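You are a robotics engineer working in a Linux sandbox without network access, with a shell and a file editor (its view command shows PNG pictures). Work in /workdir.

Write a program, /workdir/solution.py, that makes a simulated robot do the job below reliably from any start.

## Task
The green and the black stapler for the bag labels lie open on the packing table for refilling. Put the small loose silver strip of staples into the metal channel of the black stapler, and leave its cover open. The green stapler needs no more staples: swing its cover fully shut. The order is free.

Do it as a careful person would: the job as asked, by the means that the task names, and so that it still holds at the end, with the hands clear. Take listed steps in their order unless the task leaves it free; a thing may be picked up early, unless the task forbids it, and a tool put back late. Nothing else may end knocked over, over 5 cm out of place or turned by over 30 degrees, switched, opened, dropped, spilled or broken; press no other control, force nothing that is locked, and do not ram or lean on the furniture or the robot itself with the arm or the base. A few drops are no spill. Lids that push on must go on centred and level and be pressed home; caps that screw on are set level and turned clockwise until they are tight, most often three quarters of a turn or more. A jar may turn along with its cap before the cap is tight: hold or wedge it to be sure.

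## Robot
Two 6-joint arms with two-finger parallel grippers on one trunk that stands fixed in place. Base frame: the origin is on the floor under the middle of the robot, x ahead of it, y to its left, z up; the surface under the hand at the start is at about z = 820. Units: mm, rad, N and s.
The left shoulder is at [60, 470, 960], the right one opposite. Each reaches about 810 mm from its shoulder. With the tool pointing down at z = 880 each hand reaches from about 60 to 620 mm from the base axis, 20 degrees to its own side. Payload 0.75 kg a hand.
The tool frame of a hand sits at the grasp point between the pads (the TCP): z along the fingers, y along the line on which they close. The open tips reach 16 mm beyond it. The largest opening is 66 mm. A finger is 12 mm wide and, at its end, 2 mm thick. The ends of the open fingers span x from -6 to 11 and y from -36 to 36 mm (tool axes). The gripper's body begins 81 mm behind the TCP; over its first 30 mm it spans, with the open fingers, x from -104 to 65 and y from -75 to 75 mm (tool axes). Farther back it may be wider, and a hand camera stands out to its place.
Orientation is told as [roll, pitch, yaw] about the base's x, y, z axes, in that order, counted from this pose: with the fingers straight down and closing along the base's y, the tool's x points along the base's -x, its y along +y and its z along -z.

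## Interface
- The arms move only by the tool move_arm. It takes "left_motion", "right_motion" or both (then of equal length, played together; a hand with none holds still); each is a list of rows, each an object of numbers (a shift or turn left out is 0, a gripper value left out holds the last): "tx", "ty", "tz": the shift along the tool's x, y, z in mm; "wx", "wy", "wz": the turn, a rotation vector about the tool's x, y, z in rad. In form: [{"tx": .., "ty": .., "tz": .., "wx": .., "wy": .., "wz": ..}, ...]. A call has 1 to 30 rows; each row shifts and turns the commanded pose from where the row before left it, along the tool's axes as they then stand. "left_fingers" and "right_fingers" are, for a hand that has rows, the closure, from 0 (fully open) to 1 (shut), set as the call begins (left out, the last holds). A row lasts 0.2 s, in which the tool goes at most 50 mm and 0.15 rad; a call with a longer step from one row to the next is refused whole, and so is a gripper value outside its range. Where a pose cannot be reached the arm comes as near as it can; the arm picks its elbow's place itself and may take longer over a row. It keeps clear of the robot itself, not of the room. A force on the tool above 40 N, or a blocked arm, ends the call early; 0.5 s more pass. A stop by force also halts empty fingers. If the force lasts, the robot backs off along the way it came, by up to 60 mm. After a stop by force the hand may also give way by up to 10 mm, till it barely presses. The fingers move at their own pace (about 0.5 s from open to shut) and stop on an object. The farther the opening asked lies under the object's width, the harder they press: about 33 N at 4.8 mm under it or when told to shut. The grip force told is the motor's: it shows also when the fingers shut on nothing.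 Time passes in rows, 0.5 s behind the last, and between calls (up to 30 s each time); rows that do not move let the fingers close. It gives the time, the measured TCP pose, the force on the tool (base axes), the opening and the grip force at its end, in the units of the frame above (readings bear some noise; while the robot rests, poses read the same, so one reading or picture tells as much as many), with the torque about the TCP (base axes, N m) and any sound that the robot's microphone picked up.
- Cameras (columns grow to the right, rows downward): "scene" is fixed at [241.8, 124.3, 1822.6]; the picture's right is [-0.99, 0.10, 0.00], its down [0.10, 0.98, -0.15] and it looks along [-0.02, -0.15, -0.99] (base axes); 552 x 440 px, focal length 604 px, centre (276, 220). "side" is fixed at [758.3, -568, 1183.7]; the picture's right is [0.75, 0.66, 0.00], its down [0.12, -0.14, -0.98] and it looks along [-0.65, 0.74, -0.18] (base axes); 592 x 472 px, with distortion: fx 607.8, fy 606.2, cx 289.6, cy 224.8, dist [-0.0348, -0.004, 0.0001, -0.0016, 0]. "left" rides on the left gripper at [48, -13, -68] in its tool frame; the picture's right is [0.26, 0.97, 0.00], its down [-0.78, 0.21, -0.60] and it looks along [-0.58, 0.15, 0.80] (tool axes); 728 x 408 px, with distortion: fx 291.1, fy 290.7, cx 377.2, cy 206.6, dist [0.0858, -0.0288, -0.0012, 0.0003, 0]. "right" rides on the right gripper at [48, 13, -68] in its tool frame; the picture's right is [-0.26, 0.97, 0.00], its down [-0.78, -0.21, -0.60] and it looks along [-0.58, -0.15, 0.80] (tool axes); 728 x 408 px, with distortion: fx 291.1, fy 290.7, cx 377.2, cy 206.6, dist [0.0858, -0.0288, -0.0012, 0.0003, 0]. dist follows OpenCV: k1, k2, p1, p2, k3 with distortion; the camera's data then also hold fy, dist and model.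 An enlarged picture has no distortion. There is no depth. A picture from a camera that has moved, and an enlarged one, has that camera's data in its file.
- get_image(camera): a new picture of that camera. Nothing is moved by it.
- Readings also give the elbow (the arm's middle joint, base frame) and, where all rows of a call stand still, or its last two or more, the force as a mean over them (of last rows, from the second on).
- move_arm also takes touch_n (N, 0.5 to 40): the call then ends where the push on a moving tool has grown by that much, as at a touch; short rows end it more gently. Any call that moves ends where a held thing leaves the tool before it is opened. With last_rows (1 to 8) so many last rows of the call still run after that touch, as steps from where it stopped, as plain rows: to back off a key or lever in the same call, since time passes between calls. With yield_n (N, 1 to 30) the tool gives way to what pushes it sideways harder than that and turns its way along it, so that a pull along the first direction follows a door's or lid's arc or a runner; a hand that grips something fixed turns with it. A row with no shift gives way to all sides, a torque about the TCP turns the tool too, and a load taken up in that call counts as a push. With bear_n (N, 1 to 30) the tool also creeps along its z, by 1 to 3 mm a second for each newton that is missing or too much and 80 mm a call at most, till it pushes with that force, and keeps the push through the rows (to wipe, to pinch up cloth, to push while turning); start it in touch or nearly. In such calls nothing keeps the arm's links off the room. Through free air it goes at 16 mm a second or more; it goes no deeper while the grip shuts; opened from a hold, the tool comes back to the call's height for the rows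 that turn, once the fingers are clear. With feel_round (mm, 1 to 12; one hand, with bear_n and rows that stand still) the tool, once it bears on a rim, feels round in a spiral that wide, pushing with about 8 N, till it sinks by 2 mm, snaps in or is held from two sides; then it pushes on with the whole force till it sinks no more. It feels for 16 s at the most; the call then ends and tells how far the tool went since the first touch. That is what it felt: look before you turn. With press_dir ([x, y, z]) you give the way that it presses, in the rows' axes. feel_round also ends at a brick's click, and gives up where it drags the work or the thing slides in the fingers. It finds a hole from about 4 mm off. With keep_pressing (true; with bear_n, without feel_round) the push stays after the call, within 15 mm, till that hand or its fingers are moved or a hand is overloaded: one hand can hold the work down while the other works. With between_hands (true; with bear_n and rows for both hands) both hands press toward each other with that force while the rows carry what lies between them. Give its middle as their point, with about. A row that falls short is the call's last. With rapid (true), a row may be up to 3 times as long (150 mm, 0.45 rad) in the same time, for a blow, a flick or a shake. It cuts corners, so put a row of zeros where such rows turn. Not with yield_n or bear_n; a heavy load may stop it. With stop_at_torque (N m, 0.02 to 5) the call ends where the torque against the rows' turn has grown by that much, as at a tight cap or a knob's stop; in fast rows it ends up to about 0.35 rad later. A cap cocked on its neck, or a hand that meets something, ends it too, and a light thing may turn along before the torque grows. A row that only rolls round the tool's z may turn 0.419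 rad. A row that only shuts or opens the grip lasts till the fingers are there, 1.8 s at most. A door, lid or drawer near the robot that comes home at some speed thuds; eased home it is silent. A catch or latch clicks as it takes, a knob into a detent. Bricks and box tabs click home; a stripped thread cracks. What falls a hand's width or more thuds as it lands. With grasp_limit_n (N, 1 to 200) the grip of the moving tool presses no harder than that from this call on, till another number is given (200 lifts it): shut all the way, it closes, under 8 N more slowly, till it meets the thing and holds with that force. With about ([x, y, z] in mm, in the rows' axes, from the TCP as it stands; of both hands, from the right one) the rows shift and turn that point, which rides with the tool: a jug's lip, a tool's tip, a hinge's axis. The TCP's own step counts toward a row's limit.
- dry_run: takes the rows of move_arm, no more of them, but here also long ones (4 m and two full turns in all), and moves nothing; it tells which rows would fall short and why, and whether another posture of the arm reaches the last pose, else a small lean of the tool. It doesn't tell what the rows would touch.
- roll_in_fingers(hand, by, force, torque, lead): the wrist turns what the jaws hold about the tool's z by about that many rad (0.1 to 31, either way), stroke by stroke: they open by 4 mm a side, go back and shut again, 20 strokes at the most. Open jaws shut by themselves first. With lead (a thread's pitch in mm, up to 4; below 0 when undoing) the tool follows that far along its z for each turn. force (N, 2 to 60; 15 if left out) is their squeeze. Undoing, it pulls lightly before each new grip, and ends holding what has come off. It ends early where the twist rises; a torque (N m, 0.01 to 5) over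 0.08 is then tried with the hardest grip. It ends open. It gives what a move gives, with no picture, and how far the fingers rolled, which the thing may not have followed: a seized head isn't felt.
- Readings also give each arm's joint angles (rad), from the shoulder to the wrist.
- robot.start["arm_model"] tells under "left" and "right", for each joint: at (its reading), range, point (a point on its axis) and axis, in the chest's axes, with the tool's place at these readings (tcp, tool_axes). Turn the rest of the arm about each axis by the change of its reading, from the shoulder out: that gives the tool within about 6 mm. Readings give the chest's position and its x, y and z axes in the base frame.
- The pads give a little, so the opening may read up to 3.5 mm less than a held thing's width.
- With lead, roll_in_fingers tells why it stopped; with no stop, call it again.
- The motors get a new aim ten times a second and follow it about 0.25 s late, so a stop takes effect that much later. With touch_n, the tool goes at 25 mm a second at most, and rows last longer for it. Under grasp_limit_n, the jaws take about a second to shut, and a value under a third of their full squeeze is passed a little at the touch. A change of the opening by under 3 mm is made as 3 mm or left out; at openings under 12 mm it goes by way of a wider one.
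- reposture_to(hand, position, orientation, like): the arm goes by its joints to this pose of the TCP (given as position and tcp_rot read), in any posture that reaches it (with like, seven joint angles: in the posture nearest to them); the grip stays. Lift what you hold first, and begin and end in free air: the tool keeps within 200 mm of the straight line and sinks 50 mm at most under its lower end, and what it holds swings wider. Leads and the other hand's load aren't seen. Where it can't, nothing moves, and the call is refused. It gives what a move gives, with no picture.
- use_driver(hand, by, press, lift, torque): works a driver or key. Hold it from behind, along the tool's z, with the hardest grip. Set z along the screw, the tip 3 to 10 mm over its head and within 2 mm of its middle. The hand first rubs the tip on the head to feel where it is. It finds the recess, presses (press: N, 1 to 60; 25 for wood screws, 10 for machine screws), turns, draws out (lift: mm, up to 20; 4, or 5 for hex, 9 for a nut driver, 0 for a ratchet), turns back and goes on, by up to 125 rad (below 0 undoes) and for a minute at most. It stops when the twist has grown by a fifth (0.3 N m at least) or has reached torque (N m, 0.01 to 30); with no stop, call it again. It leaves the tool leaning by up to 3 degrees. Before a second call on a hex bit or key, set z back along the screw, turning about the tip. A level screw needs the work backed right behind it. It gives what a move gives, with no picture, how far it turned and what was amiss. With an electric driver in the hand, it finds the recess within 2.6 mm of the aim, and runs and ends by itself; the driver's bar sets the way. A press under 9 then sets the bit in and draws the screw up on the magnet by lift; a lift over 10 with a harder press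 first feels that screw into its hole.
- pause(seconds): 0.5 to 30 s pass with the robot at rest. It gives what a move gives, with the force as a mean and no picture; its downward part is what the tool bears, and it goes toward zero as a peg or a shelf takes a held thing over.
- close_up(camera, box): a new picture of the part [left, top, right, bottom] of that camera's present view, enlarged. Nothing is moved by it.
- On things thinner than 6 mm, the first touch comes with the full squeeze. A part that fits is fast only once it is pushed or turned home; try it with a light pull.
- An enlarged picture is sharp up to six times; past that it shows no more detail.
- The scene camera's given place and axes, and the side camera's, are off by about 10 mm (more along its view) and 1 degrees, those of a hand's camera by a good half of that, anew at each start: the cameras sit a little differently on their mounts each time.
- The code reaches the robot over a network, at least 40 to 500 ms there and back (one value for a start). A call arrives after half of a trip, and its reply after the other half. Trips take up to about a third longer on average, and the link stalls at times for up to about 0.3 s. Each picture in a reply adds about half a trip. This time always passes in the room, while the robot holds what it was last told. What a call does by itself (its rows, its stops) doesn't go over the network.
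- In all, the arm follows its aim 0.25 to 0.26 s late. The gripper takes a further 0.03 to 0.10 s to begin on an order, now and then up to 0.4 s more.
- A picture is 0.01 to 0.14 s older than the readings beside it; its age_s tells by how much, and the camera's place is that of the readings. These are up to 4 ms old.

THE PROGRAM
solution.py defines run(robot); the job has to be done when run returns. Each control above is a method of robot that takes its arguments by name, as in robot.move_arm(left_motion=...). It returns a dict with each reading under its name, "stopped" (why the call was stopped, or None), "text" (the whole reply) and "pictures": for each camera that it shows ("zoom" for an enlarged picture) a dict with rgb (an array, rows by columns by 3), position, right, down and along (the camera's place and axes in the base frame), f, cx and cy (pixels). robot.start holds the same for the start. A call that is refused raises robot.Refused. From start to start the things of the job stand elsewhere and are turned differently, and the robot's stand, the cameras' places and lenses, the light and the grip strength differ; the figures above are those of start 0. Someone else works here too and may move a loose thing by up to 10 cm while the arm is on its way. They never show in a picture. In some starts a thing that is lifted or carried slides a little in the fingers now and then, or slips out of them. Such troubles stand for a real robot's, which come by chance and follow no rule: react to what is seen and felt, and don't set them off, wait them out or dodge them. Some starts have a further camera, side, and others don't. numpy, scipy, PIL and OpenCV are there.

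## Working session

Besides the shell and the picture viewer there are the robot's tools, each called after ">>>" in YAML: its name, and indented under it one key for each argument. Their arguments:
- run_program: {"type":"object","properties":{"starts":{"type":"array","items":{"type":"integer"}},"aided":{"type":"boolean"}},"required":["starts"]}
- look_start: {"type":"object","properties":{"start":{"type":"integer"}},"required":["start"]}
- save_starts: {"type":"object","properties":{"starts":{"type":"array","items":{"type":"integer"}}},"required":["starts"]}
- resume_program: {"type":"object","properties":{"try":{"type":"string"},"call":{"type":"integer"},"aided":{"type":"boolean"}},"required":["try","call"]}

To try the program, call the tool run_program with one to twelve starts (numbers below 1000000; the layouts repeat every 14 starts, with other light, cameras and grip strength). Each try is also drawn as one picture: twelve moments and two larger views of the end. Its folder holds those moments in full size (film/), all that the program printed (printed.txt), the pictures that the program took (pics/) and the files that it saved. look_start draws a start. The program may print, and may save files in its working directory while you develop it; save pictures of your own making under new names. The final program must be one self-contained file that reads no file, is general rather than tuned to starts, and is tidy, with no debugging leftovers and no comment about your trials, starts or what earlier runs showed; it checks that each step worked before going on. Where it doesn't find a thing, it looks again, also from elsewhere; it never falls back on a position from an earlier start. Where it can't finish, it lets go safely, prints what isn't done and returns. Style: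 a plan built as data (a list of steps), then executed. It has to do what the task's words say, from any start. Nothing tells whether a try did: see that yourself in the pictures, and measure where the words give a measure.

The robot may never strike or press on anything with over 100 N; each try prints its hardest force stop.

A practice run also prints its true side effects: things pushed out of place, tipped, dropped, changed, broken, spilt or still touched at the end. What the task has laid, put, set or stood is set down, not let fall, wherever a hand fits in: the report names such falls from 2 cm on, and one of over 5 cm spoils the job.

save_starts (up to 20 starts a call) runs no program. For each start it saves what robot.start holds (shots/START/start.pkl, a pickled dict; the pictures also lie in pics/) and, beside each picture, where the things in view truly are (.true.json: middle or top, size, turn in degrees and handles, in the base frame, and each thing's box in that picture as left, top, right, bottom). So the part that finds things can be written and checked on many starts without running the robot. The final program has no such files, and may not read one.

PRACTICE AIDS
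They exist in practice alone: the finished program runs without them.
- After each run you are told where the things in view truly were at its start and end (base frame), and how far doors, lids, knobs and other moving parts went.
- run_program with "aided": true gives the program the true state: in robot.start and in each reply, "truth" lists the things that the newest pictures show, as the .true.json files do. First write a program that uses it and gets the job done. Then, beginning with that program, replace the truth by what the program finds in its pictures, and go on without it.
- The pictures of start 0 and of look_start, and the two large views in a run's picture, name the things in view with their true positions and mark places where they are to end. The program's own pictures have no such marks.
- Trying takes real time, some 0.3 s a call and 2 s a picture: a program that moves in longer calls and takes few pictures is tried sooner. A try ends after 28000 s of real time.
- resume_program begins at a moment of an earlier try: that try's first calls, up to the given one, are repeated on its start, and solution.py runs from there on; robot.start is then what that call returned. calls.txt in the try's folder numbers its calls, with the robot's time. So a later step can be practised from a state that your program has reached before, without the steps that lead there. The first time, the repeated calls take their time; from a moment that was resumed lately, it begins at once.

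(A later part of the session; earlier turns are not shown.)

>>> run_program:
  starts: [83,81,86,91,92,93,94,95,96,97,98,99]

```text
start 83: the program ran to its end; ended at 290 s after 164 calls; force stops 0; side effects: none; picture: runs/039_start83/film.png
truly, at the start (base frame, mm): staple strip middle [266.0, 259.0, 822.0], turned -109.0 degrees; black stapler staple channel top [382.0, 28.0, 848.0], turned -45.0 degrees; green stapler cover middle [300.0, -120.0, 865.0], turned to 125.0 degrees (shut 4.0, open 125.0); black stapler cover middle [295.0, 115.0, 872.0], turned to 125.0 degrees (shut 4.0, open 125.0); black stapler magazine middle [372.0, 38.0, 845.0], turned to 14.0 degrees (shut 14.0, open 0.0); green stapler magazine middle [365.0, -185.0, 843.0], turned to 14.0 degrees (shut 14.0, open 0.0); black stapler middle [369.0, 41.0, 835.0], turned -45.0 degrees; green stapler middle [362.0, -182.0, 835.0], turned -45.0 degrees; paper label middle [482.0, 48.0, 820.0], its own corners [[470.0, 16.0, 820.0], [500.0, 19.0, 820.0], [494.0, 80.0, 820.0], [464.0, 77.0, 820.0]], 100% lying open; sweet bun middle [514.0, 131.0, 839.0]; sweet bun middle [513.0, 188.0, 838.0]; sweet bun middle [571.0, 129.0, 839.0]; open film bag middle [571.0, 157.0, 835.0]; sweet bun middle [571.0, 187.0, 839.0]; paper label middle [493.0, 305.0, 821.0], its own corners [[492.0, 339.0, 821.0], [465.0, 325.0, 821.0], [494.0, 270.0, 820.0], [521.0, 285.0, 820.0]], 100% lying open; paper label middle [532.0, 262.0, 821.0], its own corners [[498.0, 258.0, 821.0], [514.0, 233.0, 820.0], [566.0, 266.0, 820.0], [550.0, 291.0, 821.0]], 100% lying open
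truly, at the end (base frame, mm): staple strip middle [375.0, 34.0, 848.0], turned 135.0 degrees; black stapler staple channel top [382.0, 28.0, 848.0], turned -45.0 degrees; green stapler cover middle [301.0, -147.0, 865.0], turned to 125.0 degrees (shut 4.0, open 125.0); paper label middle [486.0, 368.0, 820.0], its own corners [[452.0, 365.0, 820.0], [467.0, 339.0, 820.0], [520.0, 370.0, 820.0], [505.0, 396.0, 820.0]], 100% lying open; sweet bun middle [560.0, 542.0, 839.0]; sweet bun middle [553.0, 600.0, 839.0]; paper label middle [490.0, 350.0, 820.0], its own corners [[457.0, 341.0, 820.0], [476.0, 318.0, 820.0], [523.0, 358.0, 820.0], [504.0, 381.0, 821.0]], 100% lying open; sweet bun middle [497.0, 719.0, 839.0]; paper label middle [482.0, 322.0, 820.0], its own corners [[475.0, 356.0, 821.0], [451.0, 337.0, 820.0], [489.0, 288.0, 820.0], [513.0, 307.0, 820.0]], 100% lying open; paper label middle [498.0, 326.0, 821.0], its own corners [[502.0, 292.0, 821.0], [527.0, 308.0, 821.0], [494.0, 360.0, 821.0], [469.0, 344.0, 821.0]], 100% lying open; green stapler magazine middle [358.0, -220.0, 843.0], turned to 14.0 degrees (shut 14.0, open 0.0); paper label middle [518.0, 332.0, 820.0], its own corners [[518.0, 297.0, 820.0], [545.0, 311.0, 820.0], [518.0, 366.0, 821.0], [491.0, 353.0, 821.0]], 100% lying open; paper label middle [493.0, 305.0, 821.0], its own corners [[492.0, 339.0, 821.0], [465.0, 325.0, 821.0], [494.0, 270.0, 820.0], [521.0, 285.0, 820.0]], 100% lying open; sweet bun middle [616.0, 547.0, 839.0]; paper label middle [508.0, 296.0, 821.0], its own corners [[475.0, 285.0, 821.0], [496.0, 264.0, 820.0], [541.0, 307.0, 820.0], [520.0, 328.0, 821.0]], 100% lying open; open film bag middle [614.0, 577.0, 835.0]
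truly, parts that move: green stapler cover turns from 4 (shut) to 125 (open) degrees: 125 at the start, 124.7 to 125 on the way, 125 at the end; black stapler cover turns from 4 (shut) to 125 (open) degrees: 125 at the start, 125 to 125 on the way, 125 at the end; black stapler magazine turns from 14 (shut) to 0 (open) degrees: 14 at the start, 13.9 to 14 on the way, 14 at the end; green stapler magazine turns from 14 (shut) to 0 (open) degrees: 14 at the start, 14 to 14 on the way, 14 at the end; staple drawer slides from 0 (shut) to 300 (open) mm: 0 at the start, 0 to 0 on the way, 0 at the end
review_cover: the green stapler isn't in sight
survey: the green stapler isn't where it was
pinch_cover: the green stapler isn't where it was
survey: the green stapler isn't where it was
survey: the green stapler isn't where it was
survey: the green stapler isn't where it was
Not done: shut the green stapler
Done: put the strip into the black stapler

start 81: the program ran to its end; ended at 176 s after 127 calls; force stops 0; side effects: none; picture: runs/039_start81/film.png
truly, at the start (base frame, mm): staple strip middle [294.0, 229.0, 822.0], turned -141.0 degrees; black stapler staple channel top [432.0, -22.0, 848.0], turned -45.0 degrees; green stapler cover middle [350.0, -170.0, 865.0], turned to 125.0 degrees (shut 4.0, open 125.0); black stapler cover middle [345.0, 65.0, 872.0], turned to 125.0 degrees (shut 4.0, open 125.0); black stapler magazine middle [422.0, -12.0, 845.0], turned to 14.0 degrees (shut 14.0, open 0.0); black stapler middle [419.0, -9.0, 835.0], turned -45.0 degrees; green stapler magazine middle [415.0, -235.0, 843.0], turned to 14.0 degrees (shut 14.0, open 0.0); green stapler middle [412.0, -232.0, 835.0], turned -45.0 degrees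; paper label middle [532.0, -2.0, 820.0], its own corners [[520.0, -35.0, 820.0], [550.0, -31.0, 820.0], [544.0, 30.0, 820.0], [514.0, 27.0, 820.0]], 100% lying open; sweet bun middle [564.0, 81.0, 839.0]; sweet bun middle [563.0, 138.0, 838.0]; paper label middle [543.0, 255.0, 821.0], its own corners [[542.0, 289.0, 821.0], [515.0, 275.0, 821.0], [544.0, 220.0, 820.0], [571.0, 235.0, 820.0]], 100% lying open; paper label middle [532.0, 272.0, 820.0], its own corners [[525.0, 306.0, 821.0], [501.0, 287.0, 820.0], [539.0, 238.0, 820.0], [563.0, 257.0, 820.0]], 100% lying open; sweet bun middle [621.0, 79.0, 839.0]; open film bag middle [621.0, 107.0, 835.0]; paper label middle [558.0, 246.0, 821.0], its own corners [[525.0, 235.0, 821.0], [546.0, 214.0, 820.0], [591.0, 257.0, 820.0], [570.0, 278.0, 821.0]], 100% lying open
truly, at the end (base frame, mm): staple strip middle [429.0, -18.0, 849.0], turned 134.0 degrees; black stapler staple channel top [432.0, -22.0, 848.0], turned -45.0 degrees; green stapler cover middle [417.0, -233.0, 863.0], turned to 4.5 degrees (shut 4.0, open 125.0); sweet bun middle [547.0, 669.0, 839.0]; green stapler magazine middle [421.0, -237.0, 843.0], turned to 14.0 degrees (shut 14.0, open 0.0); sweet bun middle [610.0, 492.0, 839.0]; sweet bun middle [547.0, 726.0, 839.0]; paper label middle [536.0, 318.0, 820.0], its own corners [[502.0, 315.0, 820.0], [517.0, 289.0, 820.0], [570.0, 320.0, 820.0], [555.0, 346.0, 820.0]], 100% lying open; green stapler middle [419.0, -234.0, 835.0], turned -51.0 degrees; paper label middle [540.0, 300.0, 820.0], its own corners [[507.0, 291.0, 820.0], [526.0, 268.0, 820.0], [573.0, 308.0, 820.0], [554.0, 331.0, 821.0]], 100% lying open; open film bag middle [577.0, 727.0, 835.0]
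truly, parts that move: green stapler cover turns from 4 (shut) to 125 (open) degrees: 125 at the start, 4.5 to 125 on the way, 4.5 at the end; black stapler cover turns from 4 (shut) to 125 (open) degrees: 125 at the start, 125 to 125 on the way, 125 at the end; black stapler magazine turns from 14 (shut) to 0 (open) degrees: 14 at the start, 13.9 to 14 on the way, 14 at the end; green stapler magazine turns from 14 (shut) to 0 (open) degrees: 14 at the start, 14 to 14 on the way, 14 at the end; staple drawer slides from 0 (shut) to 300 (open) mm: 0 at the start, 0 to 0 on the way, 0 at the end
Done: shut the green stapler
Done: put the strip into the black stapler

start 86: the program ran to its end; ended at 206 s after 143 calls; force stops 0; side effects: none; picture: runs/039_start86/film.png
truly, at the start (base frame, mm): staple strip middle [319.0, 237.0, 822.0], turned -21.0 degrees; black stapler staple channel top [382.0, 28.0, 848.0], turned -45.0 degrees; green stapler cover middle [300.0, -120.0, 865.0], turned to 125.0 degrees (shut 4.0, open 125.0); black stapler cover middle [295.0, 115.0, 872.0], turned to 125.0 degrees (shut 4.0, open 125.0); black stapler magazine middle [372.0, 38.0, 845.0], turned to 14.0 degrees (shut 14.0, open 0.0); green stapler magazine middle [365.0, -185.0, 843.0], turned to 14.0 degrees (shut 14.0, open 0.0); black stapler middle [369.0, 41.0, 835.0], turned -45.0 degrees; green stapler middle [362.0, -182.0, 835.0], turned -45.0 degrees; paper label middle [482.0, 48.0, 820.0], its own corners [[470.0, 16.0, 820.0], [500.0, 19.0, 820.0], [494.0, 80.0, 820.0], [464.0, 77.0, 820.0]], 100% lying open; sweet bun middle [514.0, 131.0, 839.0]; sweet bun middle [513.0, 188.0, 838.0]; sweet bun middle [571.0, 129.0, 839.0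]; open film bag middle [571.0, 157.0, 835.0]; sweet bun middle [571.0, 187.0, 839.0]; paper label middle [493.0, 305.0, 821.0], its own corners [[492.0, 339.0, 821.0], [465.0, 325.0, 821.0], [494.0, 270.0, 820.0], [521.0, 285.0, 820.0]], 100% lying open; paper label middle [482.0, 322.0, 820.0], its own corners [[475.0, 356.0, 821.0], [451.0, 337.0, 820.0], [489.0, 288.0, 820.0], [513.0, 307.0, 820.0]], 100% lying open
truly, at the end (base frame, mm): staple strip middle [379.0, 35.0, 849.0], turned -43.0 degrees; black stapler staple channel top [384.0, 30.0, 848.0], turned -44.0 degrees; green stapler cover middle [364.0, -178.0, 863.0], turned to 4.5 degrees (shut 4.0, open 125.0); paper label middle [486.0, 368.0, 820.0], its own corners [[452.0, 365.0, 820.0], [467.0, 339.0, 820.0], [520.0, 370.0, 820.0], [505.0, 396.0, 820.0]], 100% lying open; sweet bun middle [560.0, 542.0, 839.0]; paper label middle [490.0, 350.0, 820.0], its own corners [[457.0, 341.0, 820.0], [476.0, 318.0, 820.0], [523.0, 358.0, 820.0], [504.0, 381.0, 821.0]], 100% lying open; paper label middle [482.0, 322.0, 820.0], its own corners [[475.0, 356.0, 821.0], [451.0, 337.0, 820.0], [489.0, 288.0, 820.0], [513.0, 307.0, 820.0]], 100% lying open; paper label middle [498.0, 326.0, 821.0], its own corners [[502.0, 292.0, 821.0], [527.0, 308.0, 821.0], [494.0, 360.0, 821.0], [469.0, 344.0, 821.0]], 100% lying open; paper label middle [518.0, 332.0, 820.0], its own corners [[518.0, 297.0, 820.0], [545.0, 311.0, 820.0], [518.0, 366.0, 821.0], [491.0, 353.0, 821.0]], 100% lying open; paper label middle [493.0, 305.0, 821.0], its own corners [[492.0, 339.0, 821.0], [465.0, 325.0, 821.0], [494.0, 270.0, 820.0], [521.0, 285.0, 820.0]], 100% lying open; sweet bun middle [616.0, 547.0, 839.0]; open film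 bag middle [614.0, 577.0, 835.0]; foil wrapper middle [418.0, -514.0, 708.0], its own corners [[369.0, -487.0, 700.0], [379.0, -553.0, 700.0], [467.0, -535.0, 701.0], [459.0, -477.0, 700.0]], 90% lying open; paper label middle [508.0, 296.0, 821.0], its own corners [[475.0, 285.0, 821.0], [496.0, 264.0, 820.0], [541.0, 307.0, 820.0], [520.0, 328.0, 821.0]], 100% lying open; labelled bun bag middle [588.0, -322.0, 856.0], turned -120.0 degrees; green stapler magazine middle [369.0, -183.0, 843.0], turned to 14.0 degrees (shut 14.0, open 0.0)
truly, parts that move: green stapler cover turns from 4 (shut) to 125 (open) degrees: 125 at the start, 4.5 to 125 on the way, 4.5 at the end; black stapler cover turns from 4 (shut) to 125 (open) degrees: 125 at the start, 125 to 125 on the way, 125 at the end; black stapler magazine turns from 14 (shut) to 0 (open) degrees: 14 at the start, 12.9 to 14 on the way, 14 at the end; green stapler magazine turns from 14 (shut) to 0 (open) degrees: 14 at the start, 14 to 14 on the way, 14 at the end
Done: shut the green stapler
Done: put the strip into the black stapler

start 91: the program ran to its end; ended at 233 s after 159 calls; force stops 0; side effects: none; picture: runs/039_start91/film.png
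truly, at the start (base frame, mm): staple strip middle [438.0, 27.0, 822.0], turned 31.0 degrees; black stapler staple channel top [432.0, -72.0, 848.0], turned -45.0 degrees; green stapler cover middle [350.0, -220.0, 865.0], turned to 125.0 degrees (shut 4.0, open 125.0); green stapler magazine middle [415.0, -285.0, 843.0], turned to 14.0 degrees (shut 14.0, open 0.0); green stapler middle [412.0, -282.0, 835.0], turned -45.0 degrees; black stapler cover middle [345.0, 15.0, 872.0], turned to 125.0 degrees (shut 4.0, open 125.0); black stapler magazine middle [422.0, -62.0, 845.0], turned to 14.0 degrees (shut 14.0, open 0.0); black stapler middle [419.0, -59.0, 835.0], turned -45.0 degrees; sweet bun middle [547.0, 619.0, 839.0]; sweet bun middle [603.0, 500.0, 839.0]; sweet bun middle [610.0, 442.0, 839.0]
truly, at the end (base frame, mm): staple strip middle [429.0, -69.0, 849.0], turned 136.0 degrees; black stapler staple channel top [432.0, -72.0, 848.0], turned -45.0 degrees; green stapler cover middle [403.0, -280.0, 863.0], turned to 4.5 degrees (shut 4.0, open 125.0); green stapler magazine middle [407.0, -284.0, 843.0], turned to 14.0 degrees (shut 14.0, open 0.0); green stapler middle [404.0, -281.0, 835.0], turned -43.0 degrees; sweet bun middle [603.0, 500.0, 839.0]; sweet bun middle [610.0, 442.0, 839.0]; labelled bun bag middle [638.0, -422.0, 856.0], turned -120.0 degrees
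truly, parts that move: green stapler cover turns from 4 (shut) to 125 (open) degrees: 125 at the start, 4.3 to 125 on the way, 4.5 at the end; green stapler magazine turns from 14 (shut) to 0 (open) degrees: 14 at the start, 12.8 to 14 on the way, 14 at the end; black stapler cover turns from 4 (shut) to 125 (open) degrees: 125 at the start, 125 to 125 on the way, 125 at the end; black stapler magazine turns from 14 (shut) to 0 (open) degrees: 14 at the start, 14 to 14 on the way, 14 at the end
pick_strip: the strip of staples isn't where it was
Done: shut the green stapler
Done: put the strip into the black stapler

start 92: the program ran to its end; ended at 244 s after 171 calls; force stops 0; side effects: none; picture: runs/039_start92/film.png
truly, at the start (base frame, mm): staple strip middle [314.0, 198.0, 822.0], turned 78.0 degrees; black stapler staple channel top [432.0, -72.0, 848.0], turned -45.0 degrees; green stapler cover middle [350.0, -220.0, 865.0], turned to 125.0 degrees (shut 4.0, open 125.0); black stapler cover middle [345.0, 15.0, 872.0], turned to 125.0 degrees (shut 4.0, open 125.0); green stapler magazine middle [415.0, -285.0, 843.0], turned to 14.0 degrees (shut 14.0, open 0.0); black stapler magazine middle [422.0, -62.0, 845.0], turned to 14.0 degrees (shut 14.0, open 0.0); green stapler middle [412.0, -282.0, 835.0], turned -45.0 degrees; black stapler middle [419.0, -59.0, 835.0], turned -45.0 degrees; sweet bun middle [564.0, 31.0, 839.0]; sweet bun middle [563.0, 88.0, 838.0]; paper label middle [532.0, -52.0, 820.0], its own corners [[520.0, -84.0, 820.0], [550.0, -81.0, 820.0], [544.0, -20.0, 820.0], [514.0, -23.0, 820.0]], 100% lying open; labelled bun bag middle [638.0, -422.0, 856.0], turned -120.0 degrees; paper label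 middle [543.0, 205.0, 821.0], its own corners [[542.0, 239.0, 821.0], [515.0, 225.0, 821.0], [544.0, 171.0, 820.0], [571.0, 185.0, 820.0]], 100% lying open; paper label middle [532.0, 222.0, 820.0], its own corners [[525.0, 256.0, 821.0], [501.0, 237.0, 820.0], [539.0, 188.0, 820.0], [563.0, 207.0, 820.0]], 100% lying open; paper label middle [558.0, 196.0, 821.0], its own corners [[525.0, 185.0, 821.0], [546.0, 164.0, 820.0], [591.0, 207.0, 820.0], [570.0, 228.0, 821.0]], 100% lying open; paper label middle [548.0, 226.0, 821.0], its own corners [[552.0, 192.0, 821.0], [577.0, 208.0, 821.0], [544.0, 260.0, 821.0], [519.0, 244.0, 821.0]], 100% lying open
truly, at the end (base frame, mm): staple strip middle [428.0, -68.0, 849.0], turned 139.0 degrees; black stapler staple channel top [431.0, -72.0, 848.0], turned -45.0 degrees; green stapler cover middle [423.0, -281.0, 863.0], turned to 4.5 degrees (shut 4.0, open 125.0); green stapler magazine middle [427.0, -285.0, 843.0], turned to 14.0 degrees (shut 14.0, open 0.0); green stapler middle [425.0, -282.0, 835.0], turned -47.0 degrees; sweet bun middle [603.0, 500.0, 839.0]; sweet bun middle [610.0, 442.0, 839.0]
truly, parts that move: green stapler cover turns from 4 (shut) to 125 (open) degrees: 125 at the start, 4.5 to 125 on the way, 4.5 at the end; black stapler cover turns from 4 (shut) to 125 (open) degrees: 125 at the start, 125 to 125 on the way, 125 at the end; green stapler magazine turns from 14 (shut) to 0 (open) degrees: 14 at the start, 14 to 14 on the way, 14 at the end; black stapler magazine turns from 14 (shut) to 0 (open) degrees: 14 at the start, 13.7 to 14 on the way, 14 at the end; staple drawer slides from 0 (shut) to 300 (open) mm: 0 at the start, 0 to 0 on the way, 0 at the end
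Done: shut the green stapler
Done: put the strip into the black stapler

start 93: the program ran to its end; ended at 239 s after 144 calls; force stops 0; side effects: none; picture: runs/039_start93/film.png
truly, at the start (base frame, mm): staple strip middle [262.0, 242.0, 822.0], turned 146.0 degrees; black stapler staple channel top [382.0, -22.0, 848.0], turned -45.0 degrees; green stapler cover middle [300.0, -170.0, 865.0], turned to 125.0 degrees (shut 4.0, open 125.0); black stapler cover middle [295.0, 65.0, 872.0], turned to 125.0 degrees (shut 4.0, open 125.0); green stapler magazine middle [365.0, -235.0, 843.0], turned to 14.0 degrees (shut 14.0, open 0.0); green stapler middle [362.0, -232.0, 835.0], turned -45.0 degrees; black stapler magazine middle [372.0, -12.0, 845.0], turned to 14.0 degrees (shut 14.0, open 0.0); black stapler middle [369.0, -9.0, 835.0], turned -45.0 degrees; sweet bun middle [514.0, 81.0, 839.0]; paper label middle [482.0, -2.0, 820.0], its own corners [[470.0, -34.0, 820.0], [500.0, -31.0, 820.0], [494.0, 30.0, 820.0], [464.0, 27.0, 820.0]], 100% lying open; sweet bun middle [513.0, 138.0, 838.0]; sweet bun middle [571.0, 79.0, 839.0]; open film bag middle [571.0, 108.0, 835.0]; paper label middle [493.0, 255.0, 821.0], its own corners [[492.0, 289.0, 821.0], [465.0, 275.0, 821.0], [494.0, 221.0, 820.0], [521.0, 235.0, 820.0]], 100% lying open; sweet bun middle [571.0, 137.0, 839.0]; paper label middle [482.0, 272.0, 820.0], its own corners [[475.0, 306.0, 821.0], [451.0, 287.0, 820.0], [489.0, 238.0, 820.0], [513.0, 257.0, 820.0]], 100% lying open
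truly, at the end (base frame, mm): staple strip middle [377.0, -17.0, 849.0], turned 136.0 degrees; black stapler staple channel top [382.0, -22.0, 848.0], turned -45.0 degrees; green stapler cover middle [367.0, -217.0, 863.0], turned to 4.5 degrees (shut 4.0, open 125.0); sweet bun middle [560.0, 492.0, 839.0]; paper label middle [486.0, 318.0, 820.0], its own corners [[452.0, 315.0, 820.0], [467.0, 290.0, 820.0], [520.0, 321.0, 820.0], [505.0, 346.0, 820.0]], 100% lying open; paper label middle [490.0, 300.0, 820.0], its own corners [[457.0, 292.0, 820.0], [476.0, 269.0, 820.0], [523.0, 308.0, 820.0], [504.0, 331.0, 821.0]], 100% lying open; green stapler magazine middle [371.0, -222.0, 843.0], turned to 14.0 degrees (shut 14.0, open 0.0); open film bag middle [614.0, 527.0, 835.0]; sweet bun middle [616.0, 497.0, 839.0]; labelled bun bag middle [588.0, -372.0, 856.0], turned -120.0 degrees; paper label middle [482.0, 272.0, 820.0], its own corners [[475.0, 306.0, 821.0], [451.0, 287.0, 820.0], [489.0, 238.0, 820.0], [513.0, 257.0, 820.0]], 100% lying open; paper label middle [498.0, 276.0, 821.0], its own corners [[502.0, 242.0, 821.0], [527.0, 258.0, 821.0], [494.0, 310.0, 821.0], [469.0, 294.0, 821.0]], 100% lying open; green stapler middle [368.0, -219.0, 835.0], turned -45.0 degrees; foil wrapper middle [418.0, -564.0, 708.0], its own corners [[369.0, -537.0, 700.0], [379.0, -603.0, 700.0], [467.0, -585.0, 701.0], [459.0, -527.0, 700.0]], 90% lying open; paper label middle [518.0, 282.0, 820.0], its own corners [[518.0, 248.0, 820.0], [545.0, 261.0, 820.0], [518.0, 316.0, 821.0], [491.0, 303.0, 821.0]], 100% lying open; paper label middle [493.0, 255.0, 821.0], its own corners [[492.0, 289.0, 821.0], [465.0, 275.0, 821.0], [494.0, 221.0, 820.0], [521.0, 235.0, 820.0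]], 100% lying open
truly, parts that move: green stapler cover turns from 4 (shut) to 125 (open) degrees: 125 at the start, 4.5 to 125 on the way, 4.5 at the end; black stapler cover turns from 4 (shut) to 125 (open) degrees: 125 at the start, 125 to 125 on the way, 125 at the end; green stapler magazine turns from 14 (shut) to 0 (open) degrees: 14 at the start, 14 to 14 on the way, 14 at the end; black stapler magazine turns from 14 (shut) to 0 (open) degrees: 14 at the start, 14 to 14 on the way, 14 at the end; staple drawer slides from 0 (shut) to 300 (open) mm: 0 at the start, 0 to 0 on the way, 0 at the end
pick_strip: the strip of staples isn't where it was
Done: shut the green stapler
Done: put the strip into the black stapler

start 94: the program ran to its end; ended at 198 s after 146 calls; force stops 0; side effects: none; picture: runs/039_start94/film.png
truly, at the start (base frame, mm): staple strip middle [415.0, 228.0, 822.0], turned -100.0 degrees; black stapler staple channel top [432.0, -72.0, 848.0], turned -45.0 degrees; green stapler cover middle [350.0, -220.0, 865.0], turned to 125.0 degrees (shut 4.0, open 125.0); green stapler magazine middle [415.0, -285.0, 843.0], turned to 14.0 degrees (shut 14.0, open 0.0); green stapler middle [412.0, -282.0, 835.0], turned -45.0 degrees; sweet bun middle [603.0, 500.0, 839.0]; sweet bun middle [547.0, 619.0, 839.0]; sweet bun middle [610.0, 442.0, 839.0]; sweet bun middle [547.0, 676.0, 839.0]; sweet bun middle [604.0, 620.0, 839.0]; sweet bun middle [659.0, 505.0, 838.0]; paper label middle [536.0, 268.0, 820.0], its own corners [[502.0, 265.0, 820.0], [517.0, 239.0, 820.0], [570.0, 270.0, 820.0], [555.0, 296.0, 820.0]], 100% lying open; open film bag middle [664.0, 477.0, 835.0]; sweet bun middle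 [666.0, 447.0, 839.0]; open film bag middle [577.0, 677.0, 835.0]; black stapler magazine middle [422.0, -62.0, 845.0], turned to 14.0 degrees (shut 14.0, open 0.0)
truly, at the end (base frame, mm): staple strip middle [418.0, -60.0, 846.0], turned -45.0 degrees; black stapler staple channel top [431.0, -73.0, 848.0], turned -45.0 degrees; green stapler cover middle [423.0, -269.0, 863.0], turned to 4.5 degrees (shut 4.0, open 125.0); sweet bun middle [547.0, 619.0, 839.0]; green stapler magazine middle [427.0, -274.0, 843.0], turned to 14.0 degrees (shut 14.0, open 0.0); sweet bun middle [547.0, 676.0, 839.0]; green stapler middle [424.0, -271.0, 835.0], turned -47.0 degrees; sweet bun middle [603.0, 500.0, 839.0]; open film bag middle [577.0, 677.0, 835.0]; sweet bun middle [604.0, 620.0, 839.0]; label drawer middle [462.0, 560.0, 725.0], slid to 0.0 (shut 0.0, open 300.0); sweet bun middle [610.0, 442.0, 839.0]; sweet bun middle [604.0, 677.0, 839.0]; labelled bun bag middle [638.0, -422.0, 856.0], turned -120.0 degrees
truly, parts that move: green stapler cover turns from 4 (shut) to 125 (open) degrees: 125 at the start, 4.5 to 125 on the way, 4.5 at the end; green stapler magazine turns from 14 (shut) to 0 (open) degrees: 14 at the start, 14 to 14 on the way, 14 at the end; black stapler magazine turns from 14 (shut) to 0 (open) degrees: 14 at the start, 13.6 to 14 on the way, 14 at the end; black stapler cover turns from 4 (shut) to 125 (open) degrees: 125 at the start, 125 to 125 on the way, 125 at the end; label drawer slides from 0 (shut) to 300 (open) mm: 0 at the start, 0 to 0 on the way, 0 at the end; staple drawer slides from 0 (shut) to 300 (open) mm: 0 at the start, 0 to 0 on the way, 0 at the end
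Done: shut the green stapler
Done: put the strip into the black stapler

start 95: the program ran to its end; ended at 229 s after 132 calls; force stops 0; side effects: none; picture: runs/039_start95/film.png
truly, at the start (base frame, mm): staple strip middle [294.0, 229.0, 822.0], turned -141.0 degrees; black stapler staple channel top [432.0, -22.0, 848.0], turned -45.0 degrees; green stapler cover middle [350.0, -170.0, 865.0], turned to 125.0 degrees (shut 4.0, open 125.0); black stapler cover middle [345.0, 65.0, 872.0], turned to 125.0 degrees (shut 4.0, open 125.0); black stapler magazine middle [422.0, -12.0, 845.0], turned to 14.0 degrees (shut 14.0, open 0.0); black stapler middle [419.0, -9.0, 835.0], turned -45.0 degrees; green stapler magazine middle [415.0, -235.0, 843.0], turned to 14.0 degrees (shut 14.0, open 0.0); green stapler middle [412.0, -232.0, 835.0], turned -45.0 degrees; paper label middle [532.0, -2.0, 820.0], its own corners [[520.0, -35.0, 820.0], [550.0, -31.0, 820.0], [544.0, 30.0, 820.0], [514.0, 27.0, 820.0]], 100% lying open; sweet bun middle [564.0, 81.0, 839.0]; sweet bun middle [563.0, 138.0, 838.0]; staple drawer middle [462.0, 30.0, 725.0], slid to 0.0 (shut 0.0, open 300.0); sweet bun middle [621.0, 79.0, 839.0]; open film bag middle [621.0, 107.0, 835.0]; sweet bun middle [621.0, 137.0, 839.0]; paper label middle [543.0, 255.0, 821.0], its own corners [[542.0, 289.0, 821.0], [515.0, 275.0, 821.0], [544.0, 220.0, 820.0], [571.0, 235.0, 820.0]], 100% lying open
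truly, at the end (base frame, mm): staple strip middle [426.0, -21.0, 849.0], turned 133.0 degrees; black stapler staple channel top [430.0, -24.0, 848.0], turned -46.0 degrees; green stapler cover middle [417.0, -230.0, 863.0], turned to 4.5 degrees (shut 4.0, open 125.0); sweet bun middle [547.0, 669.0, 839.0]; sweet bun middle [603.0, 550.0, 839.0]; green stapler magazine middle [421.0, -234.0, 843.0], turned to 14.0 degrees (shut 14.0, open 0.0); sweet bun middle [610.0, 492.0, 839.0]; sweet bun middle [547.0, 726.0, 839.0]; paper label middle [536.0, 318.0, 820.0], its own corners [[502.0, 315.0, 820.0], [517.0, 289.0, 820.0], [570.0, 320.0, 820.0], [555.0, 346.0, 820.0]], 100% lying open; label drawer middle [462.0, 610.0, 725.0], slid to 0.0 (shut 0.0, open 300.0); green stapler middle [418.0, -231.0, 835.0], turned -52.0 degrees; sweet bun middle [604.0, 670.0, 839.0]; paper label middle [540.0, 300.0, 820.0], its own corners [[507.0, 291.0, 820.0], [526.0, 268.0, 820.0], [573.0, 308.0, 820.0], [554.0, 331.0, 821.0]], 100% lying open; open film bag middle [577.0, 727.0, 835.0]
truly, parts that move: green stapler cover turns from 4 (shut) to 125 (open) degrees: 125 at the start, 4.5 to 125 on the way, 4.5 at the end; black stapler cover turns from 4 (shut) to 125 (open) degrees: 125 at the start, 125 to 125 on the way, 125 at the end; black stapler magazine turns from 14 (shut) to 0 (open) degrees: 14 at the start, 13.9 to 14 on the way, 14 at the end; green stapler magazine turns from 14 (shut) to 0 (open) degrees: 14 at the start, 14 to 14 on the way, 14 at the end; staple drawer slides from 0 (shut) to 300 (open) mm: 0 at the start, 0 to 0 on the way, 0 at the end; label drawer slides from 0 (shut) to 300 (open) mm: 0 at the start, 0 to 0 on the way, 0 at the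 end
Done: shut the green stapler
Done: put the strip into the black stapler

start 96: the program ran to its end; ended at 287 s after 218 calls; force stops 0; side effects: none; picture: runs/039_start96/film.png
truly, at the start (base frame, mm): staple strip middle [447.0, 35.0, 822.0], turned -135.0 degrees; black stapler staple channel top [432.0, -22.0, 848.0], turned -45.0 degrees; green stapler cover middle [350.0, -170.0, 865.0], turned to 125.0 degrees (shut 4.0, open 125.0); black stapler cover middle [345.0, 65.0, 872.0], turned to 125.0 degrees (shut 4.0, open 125.0); green stapler magazine middle [415.0, -235.0, 843.0], turned to 14.0 degrees (shut 14.0, open 0.0); black stapler magazine middle [422.0, -12.0, 845.0], turned to 14.0 degrees (shut 14.0, open 0.0); green stapler middle [412.0, -232.0, 835.0], turned -45.0 degrees; black stapler middle [419.0, -9.0, 835.0], turned -45.0 degrees; labelled bun bag middle [638.0, -372.0, 856.0], turned -120.0 degrees; paper label middle [532.0, -2.0, 820.0], its own corners [[520.0, -35.0, 820.0], [550.0, -31.0, 820.0], [544.0, 30.0, 820.0], [514.0, 27.0, 820.0]], 100% lying open; sweet bun middle [564.0, 81.0, 839.0]; sweet bun middle [563.0, 138.0, 838.0]; labelled bun bag middle [738.0, -305.0, 948.0], turned 5.0 degrees; sweet bun middle [621.0, 79.0, 839.0]; labelled bun bag middle [731.0, -229.0, 907.0], turned 7.0 degrees; open film bag middle [621.0, 107.0, 835.0]
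truly, at the end (base frame, mm): staple strip middle [427.0, -17.0, 849.0], turned -42.0 degrees; black stapler staple channel top [432.0, -22.0, 848.0], turned -45.0 degrees; green stapler cover middle [410.0, -230.0, 863.0], turned to 4.5 degrees (shut 4.0, open 125.0); green stapler magazine middle [414.0, -234.0, 843.0], turned to 14.0 degrees (shut 14.0, open 0.0); green stapler middle [412.0, -231.0, 835.0], turned -47.0 degrees
truly, parts that move: green stapler cover turns from 4 (shut) to 125 (open) degrees: 125 at the start, 4.5 to 125 on the way, 4.5 at the end; black stapler cover turns from 4 (shut) to 125 (open) degrees: 125 at the start, 125 to 125 on the way, 125 at the end; green stapler magazine turns from 14 (shut) to 0 (open) degrees: 14 at the start, 14 to 14 on the way, 14 at the end; black stapler magazine turns from 14 (shut) to 0 (open) degrees: 14 at the start, 14 to 14 on the way, 14 at the end
carry_strip: the left arm was stopped in row 22 (left hand): the held thing left the tool
Done: shut the green stapler
Done: put the strip into the black stapler

start 97: the program ran to its end; ended at 203 s after 145 calls; force stops 0; side effects: none; picture: runs/039_start97/film.png
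truly, at the start (base frame, mm): staple strip middle [266.0, 259.0, 822.0], turned -109.0 degrees; black stapler staple channel top [382.0, 28.0, 848.0], turned -45.0 degrees; green stapler cover middle [300.0, -120.0, 865.0], turned to 125.0 degrees (shut 4.0, open 125.0); black stapler cover middle [295.0, 115.0, 872.0], turned to 125.0 degrees (shut 4.0, open 125.0); green stapler magazine middle [365.0, -185.0, 843.0], turned to 14.0 degrees (shut 14.0, open 0.0); green stapler middle [362.0, -182.0, 835.0], turned -45.0 degrees; black stapler magazine middle [372.0, 38.0, 845.0], turned to 14.0 degrees (shut 14.0, open 0.0); black stapler middle [369.0, 41.0, 835.0], turned -45.0 degrees; sweet bun middle [514.0, 131.0, 839.0]; paper label middle [482.0, 48.0, 820.0], its own corners [[470.0, 16.0, 820.0], [500.0, 19.0, 820.0], [494.0, 80.0, 820.0], [464.0, 77.0, 820.0]], 100% lying open; sweet bun middle [513.0, 188.0, 838.0]; sweet bun middle [571.0, 129.0, 839.0]; labelled bun bag middle [588.0, -322.0, 856.0], turned -120.0 degrees; open film bag middle [571.0, 158.0, 835.0]; sweet bun middle [571.0, 187.0, 839.0]; paper label middle [493.0, 305.0, 821.0], its own corners [[492.0, 339.0, 821.0], [465.0, 325.0, 821.0], [494.0, 271.0, 820.0], [521.0, 285.0, 820.0]], 100% lying open
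truly, at the end (base frame, mm): staple strip middle [368.0, 41.0, 846.0], turned 134.0 degrees; black stapler staple channel top [381.0, 28.0, 848.0], turned -45.0 degrees; green stapler cover middle [357.0, -173.0, 863.0], turned to 4.5 degrees (shut 4.0, open 125.0); paper label middle [486.0, 368.0, 820.0], its own corners [[452.0, 365.0, 820.0], [467.0, 340.0, 820.0], [520.0, 371.0, 820.0], [505.0, 396.0, 820.0]], 100% lying open; sweet bun middle [560.0, 542.0, 839.0]; sweet bun middle [553.0, 600.0, 839.0]; paper label middle [490.0, 350.0, 820.0], its own corners [[457.0, 342.0, 820.0], [476.0, 319.0, 820.0], [523.0, 358.0, 820.0], [504.0, 381.0, 821.0]], 100% lying open; paper label middle [482.0, 322.0, 820.0], its own corners [[475.0, 356.0, 821.0], [451.0, 337.0, 820.0], [489.0, 288.0, 820.0], [513.0, 307.0, 820.0]], 100% lying open; paper label middle [498.0, 326.0, 821.0], its own corners [[502.0, 292.0, 821.0], [527.0, 308.0, 821.0], [494.0, 360.0, 821.0], [469.0, 344.0, 821.0]], 100% lying open; paper label middle [518.0, 332.0, 820.0], its own corners [[518.0, 298.0, 820.0], [545.0, 311.0, 820.0], [518.0, 366.0, 821.0], [491.0, 353.0, 821.0]], 100% lying open; paper label middle [493.0, 305.0, 821.0], its own corners [[492.0, 339.0, 821.0], [465.0, 325.0, 821.0], [494.0, 271.0, 820.0], [521.0, 285.0, 820.0]], 100% lying open; foil wrapper middle [418.0, -514.0, 708.0], its own corners [[369.0, -487.0, 700.0], [379.0, -553.0, 700.0], [467.0, -535.0, 701.0], [459.0, -477.0, 700.0]], 90% lying open; sweet bun middle [616.0, 547.0, 839.0]; open film bag middle [614.0, 577.0, 835.0]; paper label middle [508.0, 296.0, 821.0], its own corners [[475.0, 285.0, 821.0], [496.0, 264.0, 820.0], [541.0, 307.0, 820.0], [520.0, 328.0, 821.0]], 100% lying open; sweet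 bun middle [609.0, 605.0, 838.0]
truly, parts that move: green stapler cover turns from 4 (shut) to 125 (open) degrees: 125 at the start, 4.5 to 125 on the way, 4.5 at the end; black stapler cover turns from 4 (shut) to 125 (open) degrees: 125 at the start, 125 to 125 on the way, 125 at the end; green stapler magazine turns from 14 (shut) to 0 (open) degrees: 14 at the start, 14 to 14 on the way, 14 at the end; black stapler magazine turns from 14 (shut) to 0 (open) degrees: 14 at the start, 14 to 14 on the way, 14 at the end; staple drawer slides from 0 (shut) to 300 (open) mm: 0 at the start, 0 to 0 on the way, 0 at the end
Done: shut the green stapler
Done: put the strip into the black stapler

start 98: the program ran to its end; ended at 245 s after 143 calls; force stops 0; side effects: none; picture: runs/039_start98/film.png
truly, at the start (base frame, mm): staple strip middle [419.0, 202.0, 822.0], turned 165.0 degrees; black stapler staple channel top [382.0, 28.0, 848.0], turned -45.0 degrees; green stapler cover middle [300.0, -120.0, 865.0], turned to 125.0 degrees (shut 4.0, open 125.0); black stapler cover middle [295.0, 115.0, 872.0], turned to 125.0 degrees (shut 4.0, open 125.0); black stapler magazine middle [372.0, 38.0, 845.0], turned to 14.0 degrees (shut 14.0, open 0.0); black stapler middle [369.0, 41.0, 835.0], turned -45.0 degrees; green stapler magazine middle [365.0, -185.0, 843.0], turned to 14.0 degrees (shut 14.0, open 0.0); green stapler middle [362.0, -182.0, 835.0], turned -45.0 degrees; paper label middle [482.0, 48.0, 820.0], its own corners [[470.0, 16.0, 820.0], [500.0, 19.0, 820.0], [494.0, 80.0, 820.0], [464.0, 77.0, 820.0]], 100% lying open; sweet bun middle [514.0, 131.0, 839.0]; sweet bun middle [513.0, 188.0, 838.0]; sweet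 bun middle [571.0, 129.0, 839.0]; open film bag middle [571.0, 157.0, 835.0]; sweet bun middle [571.0, 187.0, 839.0]; labelled bun bag middle [588.0, -322.0, 856.0], turned -120.0 degrees; paper label middle [532.0, 262.0, 821.0], its own corners [[498.0, 258.0, 821.0], [514.0, 233.0, 820.0], [566.0, 266.0, 820.0], [550.0, 291.0, 821.0]], 100% lying open
truly, at the end (base frame, mm): staple strip middle [377.0, 33.0, 849.0], turned 135.0 degrees; black stapler staple channel top [382.0, 28.0, 848.0], turned -45.0 degrees; green stapler cover middle [361.0, -174.0, 863.0], turned to 4.5 degrees (shut 4.0, open 125.0); paper label middle [486.0, 368.0, 820.0], its own corners [[452.0, 365.0, 820.0], [467.0, 339.0, 820.0], [520.0, 370.0, 820.0], [505.0, 396.0, 820.0]], 100% lying open; sweet bun middle [560.0, 542.0, 839.0]; sweet bun middle [553.0, 600.0, 839.0]; paper label middle [490.0, 350.0, 820.0], its own corners [[457.0, 341.0, 820.0], [476.0, 318.0, 820.0], [523.0, 358.0, 820.0], [504.0, 381.0, 821.0]], 100% lying open; paper label middle [482.0, 322.0, 820.0], its own corners [[475.0, 356.0, 821.0], [451.0, 337.0, 820.0], [489.0, 288.0, 820.0], [513.0, 307.0, 820.0]], 100% lying open; paper label middle [498.0, 326.0, 821.0], its own corners [[502.0, 292.0, 821.0], [527.0, 308.0, 821.0], [494.0, 360.0, 821.0], [469.0, 344.0, 821.0]], 100% lying open; paper label middle [518.0, 332.0, 820.0], its own corners [[518.0, 297.0, 820.0], [545.0, 311.0, 820.0], [518.0, 366.0, 821.0], [491.0, 353.0, 821.0]], 100% lying open; paper label middle [493.0, 305.0, 821.0], its own corners [[492.0, 339.0, 821.0], [465.0, 325.0, 821.0], [494.0, 270.0, 820.0], [521.0, 285.0, 820.0]], 100% lying open; paper label middle [508.0, 296.0, 821.0], its own corners [[475.0, 285.0, 821.0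], [496.0, 264.0, 820.0], [541.0, 307.0, 820.0], [520.0, 328.0, 821.0]], 100% lying open; open film bag middle [614.0, 577.0, 835.0]; sweet bun middle [609.0, 605.0, 838.0]; foil wrapper middle [418.0, -514.0, 708.0], its own corners [[369.0, -487.0, 700.0], [379.0, -553.0, 700.0], [467.0, -535.0, 701.0], [459.0, -477.0, 700.0]], 90% lying open; paper label middle [526.0, 278.0, 821.0], its own corners [[493.0, 269.0, 821.0], [512.0, 246.0, 820.0], [559.0, 286.0, 820.0], [540.0, 309.0, 821.0]], 100% lying open
truly, parts that move: green stapler cover turns from 4 (shut) to 125 (open) degrees: 125 at the start, 4.5 to 125 on the way, 4.5 at the end; black stapler cover turns from 4 (shut) to 125 (open) degrees: 125 at the start, 125 to 125 on the way, 125 at the end; black stapler magazine turns from 14 (shut) to 0 (open) degrees: 14 at the start, 14 to 14 on the way, 14 at the end; green stapler magazine turns from 14 (shut) to 0 (open) degrees: 14 at the start, 14 to 14 on the way, 14 at the end
Done: shut the green stapler
Done: put the strip into the black stapler

start 99: the program ran to its end; ended at 216 s after 146 calls; force stops 0; side effects: none; picture: runs/039_start99/film.png
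truly, at the start (base frame, mm): staple strip middle [232.0, 210.0, 822.0], turned -56.0 degrees; black stapler staple channel top [382.0, -72.0, 848.0], turned -45.0 degrees; green stapler cover middle [300.0, -220.0, 865.0], turned to 125.0 degrees (shut 4.0, open 125.0); green stapler magazine middle [365.0, -285.0, 843.0], turned to 14.0 degrees (shut 14.0, open 0.0); green stapler middle [362.0, -282.0, 835.0], turned -45.0 degrees; sweet bun middle [553.0, 500.0, 839.0]; sweet bun middle [560.0, 442.0, 839.0]; sweet bun middle [497.0, 619.0, 839.0]; sweet bun middle [609.0, 505.0, 838.0]; open film bag middle [614.0, 477.0, 835.0]; sweet bun middle [554.0, 620.0, 839.0]; sweet bun middle [616.0, 447.0, 839.0]; sweet bun middle [497.0, 676.0, 839.0]; paper label middle [486.0, 268.0, 820.0], its own corners [[452.0, 265.0, 820.0], [467.0, 239.0, 820.0], [520.0, 270.0, 820.0], [505.0, 296.0, 820.0]], 100% lying open; open film bag middle [527.0, 677.0, 835.0]; paper label middle [490.0, 250.0, 820.0], its own corners [[457.0, 241.0, 820.0], [476.0, 218.0, 820.0], [523.0, 258.0, 820.0], [504.0, 281.0, 821.0]], 100% lying open
truly, at the end (base frame, mm): staple strip middle [379.0, -69.0, 849.0], turned -45.0 degrees; black stapler staple channel top [382.0, -73.0, 848.0], turned -45.0 degrees; green stapler cover middle [363.0, -280.0, 863.0], turned to 4.5 degrees (shut 4.0, open 125.0); sweet bun middle [497.0, 619.0, 839.0]; green stapler magazine middle [367.0, -284.0, 843.0], turned to 14.0 degrees (shut 14.0, open 0.0); sweet bun middle [497.0, 676.0, 839.0]; sweet bun middle [553.0, 500.0, 839.0]; sweet bun middle [560.0, 442.0, 839.0]; green stapler middle [364.0, -281.0, 835.0], turned -47.0 degrees; sweet bun middle [554.0, 620.0, 839.0]; open film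 bag middle [527.0, 677.0, 835.0]; label drawer middle [412.0, 560.0, 725.0], slid to 0.0 (shut 0.0, open 300.0); sweet bun middle [554.0, 677.0, 839.0]; labelled bun bag middle [588.0, -422.0, 856.0], turned -120.0 degrees; sweet bun middle [609.0, 505.0, 838.0]; open film bag middle [614.0, 477.0, 835.0]
truly, parts that move: green stapler cover turns from 4 (shut) to 125 (open) degrees: 125 at the start, 4.5 to 125 on the way, 4.5 at the end; green stapler magazine turns from 14 (shut) to 0 (open) degrees: 14 at the start, 14 to 14 on the way, 14 at the end; black stapler magazine turns from 14 (shut) to 0 (open) degrees: 14 at the start, 13.7 to 14 on the way, 14 at the end; label drawer slides from 0 (shut) to 300 (open) mm: 0 at the start, 0 to 0 on the way, 0 at the end; black stapler cover turns from 4 (shut) to 125 (open) degrees: 125 at the start, 125 to 125 on the way, 125 at the end; staple drawer slides from 0 (shut) to 300 (open) mm: 0 at the start, 0 to 0 on the way, 0 at the end
Done: shut the green stapler
Done: put the strip into the black stapler
```

```bash
cd /workdir && head -75 runs/039_start83/dev.txt | cut -c1-190; grep -h calibrate runs/039_*/dev.txt | tr -d '\n'
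```

```text
> survey 0.0 0.0
> overview 0.0 0.0
  spot s 0.99 [242. 219.] 
  spot b 0.97 [308.  39.] 
  spot g 1.00 [ 304. -188.] 
  calibrate True [-21.3   0.4  11.3]
  spot g 0.80 [ 322. -162.] 
  0g ok 1.00 z1.0 tip=[  2.1  -5.3 217.5] d=[  6.1 -18.9   2.1] e=2.1 [-7.5  4.8  0.3] p=[ 309. -177.] [126.   28.2  14. ]
  1g ok 0.65 z4.1 tip=[100.9 -45.1 218.2] d=[ -3.6 -13.4   1.5] e=2.6 [-7.3  3.  -0.3] p=[ 314. -176.] [127.6  37.7  14. ]
  2g ok 0.88 z3.8 tip=[ 22.3 -16.8 211. ] d=[10.2  9.9 -7.3] e=-4.7 [-7.5  0.3  2.3] p=[ 325. -177.] [131.5  35.2  14. ]
> pinch_cover 4.9 29.7
  3g ok 0.80 z2.5 tip=[ 67.4  -0.1 134.6] d=[-8.3 -0.9 -0.5] e=-5.2 [-7.   2.6  4.3] p=[ 322. -173.] [131.3  37.2  14. ]
> swing_cover 4.9 44.2
  likeness 1.00 4p
  likeness 0.76 5p
  likeness 0.75 6p
  likeness 0.72 7p
  likeness 0.73 8p
  likeness 0.76 9p
  likeness 0.77 10p
  likeness 0.76 11p
  likeness 0.74 12p
  spot g 0.45 [ 380. -252.] 13x
> let_go 4.9 72.5
> survey 4.9 74.6
  spot g 0.64 [ 329. -208.] 
  14g ok 0.63 z1.0 tip=[101.2 -23.1 214.7] d=[ 2.1 -9.9 -0.4] e=-0.4 [-1.1  1.3 -0.2] p=[ 337. -209.] [123.   24.1  14. ]
  15g FAIL 0.60 z4.0 tip=[103.7 -32.4 215.4] d=[0. 0. 0.] e=-0.2 [-0.6  0.6 -0.1] p=[ 333. -208.] [118.3  21.3  14. ]
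SETBACK survey the green stapler isn't where it was
> let_go 4.9 81.7
> survey 4.9 84.0
  spot g 0.53 [ 324. -178.] 
  16g ok 0.67 z1.0 tip=[-25.3  18.3 209. ] d=[ 1.1 -2.5 -6.4] e=-6.4 [ 0.7 -0.3  0. ] p=[ 325. -176.] [-53.  100.5  14. ]
  17g ok 0.61 z3.9 tip=[-50.2  14.  216.8] d=[ 0.5  1.4 -0.4] e=-3.6 [ 0.4 -0.1  0.2] p=[ 324. -177.] [-52.7 103.6  13.9]
  18g ok 1.00 z2.5 tip=[ 41.3  26.2 209.5] d=[-0.3 -0.3 -0.2] e=-3.8 [0.4 0.3 0.4] p=[ 324. -177.] [-52.5 103.6  13.9]
> pinch_cover 4.9 95.2
  19g FAIL 0.43 z2.6 tip=[-58.2   0.8 151.6] d=[0. 0. 0.] e=-3.8 [0.4 0.3 0.4] p=[ 324. -177.] [-52.5 103.6  13.9]
SETBACK pinch_cover the green stapler isn't where it was
> let_go 4.9 102.8
> survey 4.9 105.0
  spot g 0.45 [ 331. -171.] 20x
  spot g 0.45 [ 332. -172.] 21x
> overview 4.9 111.7
  spot s 1.00 [242. 219.] 
  spot b 0.96 [307.  39.] 
  spot g 1.00 [ 299. -218.] 
  spot g 0.77 [ 321. -179.] 
  22g ok 0.85 z1.0 tip=[  7.3 -37.  215. ] d=[ -2.8 -11.4  -0.2] e=-4.0 [ 1.7 -2.4  0.5] p=[ 332. -174.] [-51.9 143.8  14.1]
  23g ok 0.88 z2.5 tip=[-50.1  15.4 210.9] d=[1.4 2.1 0.2] e=-3.7 [0.3 0.  0.5] p=[ 323. -177.] [-52.5 136.4  14. ]
  24g FAIL 0.42 z2.1 tip=[ 41.   30.2 211.8] d=[0. 0. 0.] e=-3.7 [0.3 0.  0.5] p=[ 323. -177.] [-52.5 136.4  14. ]
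SETBACK survey the green stapler isn't where it was
> let_go 4.9 128.2
> survey 4.9 130.8
  spot g 0.39 [ 331. -171.] 25x
  spot g 0.38 [272. -91.] 26x
> overview 4.9 133.6
  spot s 1.00 [242. 219.] 
  spot b 0.94 [307.  39.] 
  spot g 1.00 [ 299. -218.] 
  spot g 0.77 [ 321. -179.] 
  27g ok 0.83 z1.0 tip=[  9.3 -37.7 214.6] d=[ -1.8 -11.2   1.2] e=-2.6 [ 1.5 -1.8  0.5] p=[ 332. -174.] [-53.2 152.6  14.1]
  28g ok 0.83 z2.5 tip=[-51.2  18.1 216.5] d=[-0.6  3.3  1.7] e=-1.5 [0.1 0.1 0.5] p=[ 324. -179.] [-52.5 135.7  14. ]
  29g FAIL 0.42 z2.1 tip=[ 39.9  30.5 216.3] d=[0. 0. 0.] e=-1.5 [0.1 0.1 0.5] p=[ 324. -179.] [-52.5 135.7  14. ]
SETBACK survey the green stapler isn't where it was
> let_go 4.9 149.6
> survey 4.9 152.2
  spot g 0.40 [ 331. -171.] 30x
  spot g 0.40 [ 330. -171.] 31x
> overview 4.9 155.1
  spot s 1.00 [242. 219.] 
  spot b 0.96 [306.  40.] 
  spot g 1.00 [ 299. -218.] 
  spot g 0.79 [ 316. -190.] 
  32g ok 0.88 z1.0 tip=[-13.9   5.9 214.3] d=[-4.1 -7.2 -0.7] e=-4.5 [-2.5  4.6  0.5] p=[ 306. -189.] [-241.7    5.7   14. ]
  33g FAIL 0.44 z4.0 tip=[105.9 -33.3 211.6] d=[0. 0. 0.] e=-4.2 [-1.   2.4  0.5] p=[ 311. -190.] [-244.8   12.1   14. ]
  calibrate True [-2.5  2.8 -4.2]  calibrate True [-8.5 -1.8 13.7]  calibrate True [-21.3   0.4  11.3]  calibrate True [-8.7 -4.9 -3. ]  calibrate True [-3.6  1.7 -2.8]  calibrate True [-4.8 10.2  7.4]  calibrate True [ 0.4  0.4 -9.8]  calibrate True [-2.9  3.3 -2.7]  calibrate True [  1.1   5.1 -11.3]  calibrate True [  6.2  -5.7 -12.4]  calibrate True [-4.8 -5.3  9.3]  calibrate True [ 1.5 -1.3  6.6]  calibrate True [-9.  -3.3 10.3]  calibrate True [-12.8  -0.9   6. ]  calibrate True [-2. -1. -0.]  calibrate True [-1.4  0.7 -1.5]  calibrate True [-3.7 -3.5 -0.5]  calibrate True [-13.9   1.2   5.4]  calibrate True [-4.8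  3.3 -4.1]  calibrate True [-10.6   1.4   3.1]  calibrate True [-3.4 -2.1  0. ]  calibrate True [-4.5  1.1 -0.3]  calibrate True [ 6.1 -4.7 -8.3]  calibrate True [-0.1 -0.8 -4. ]
```

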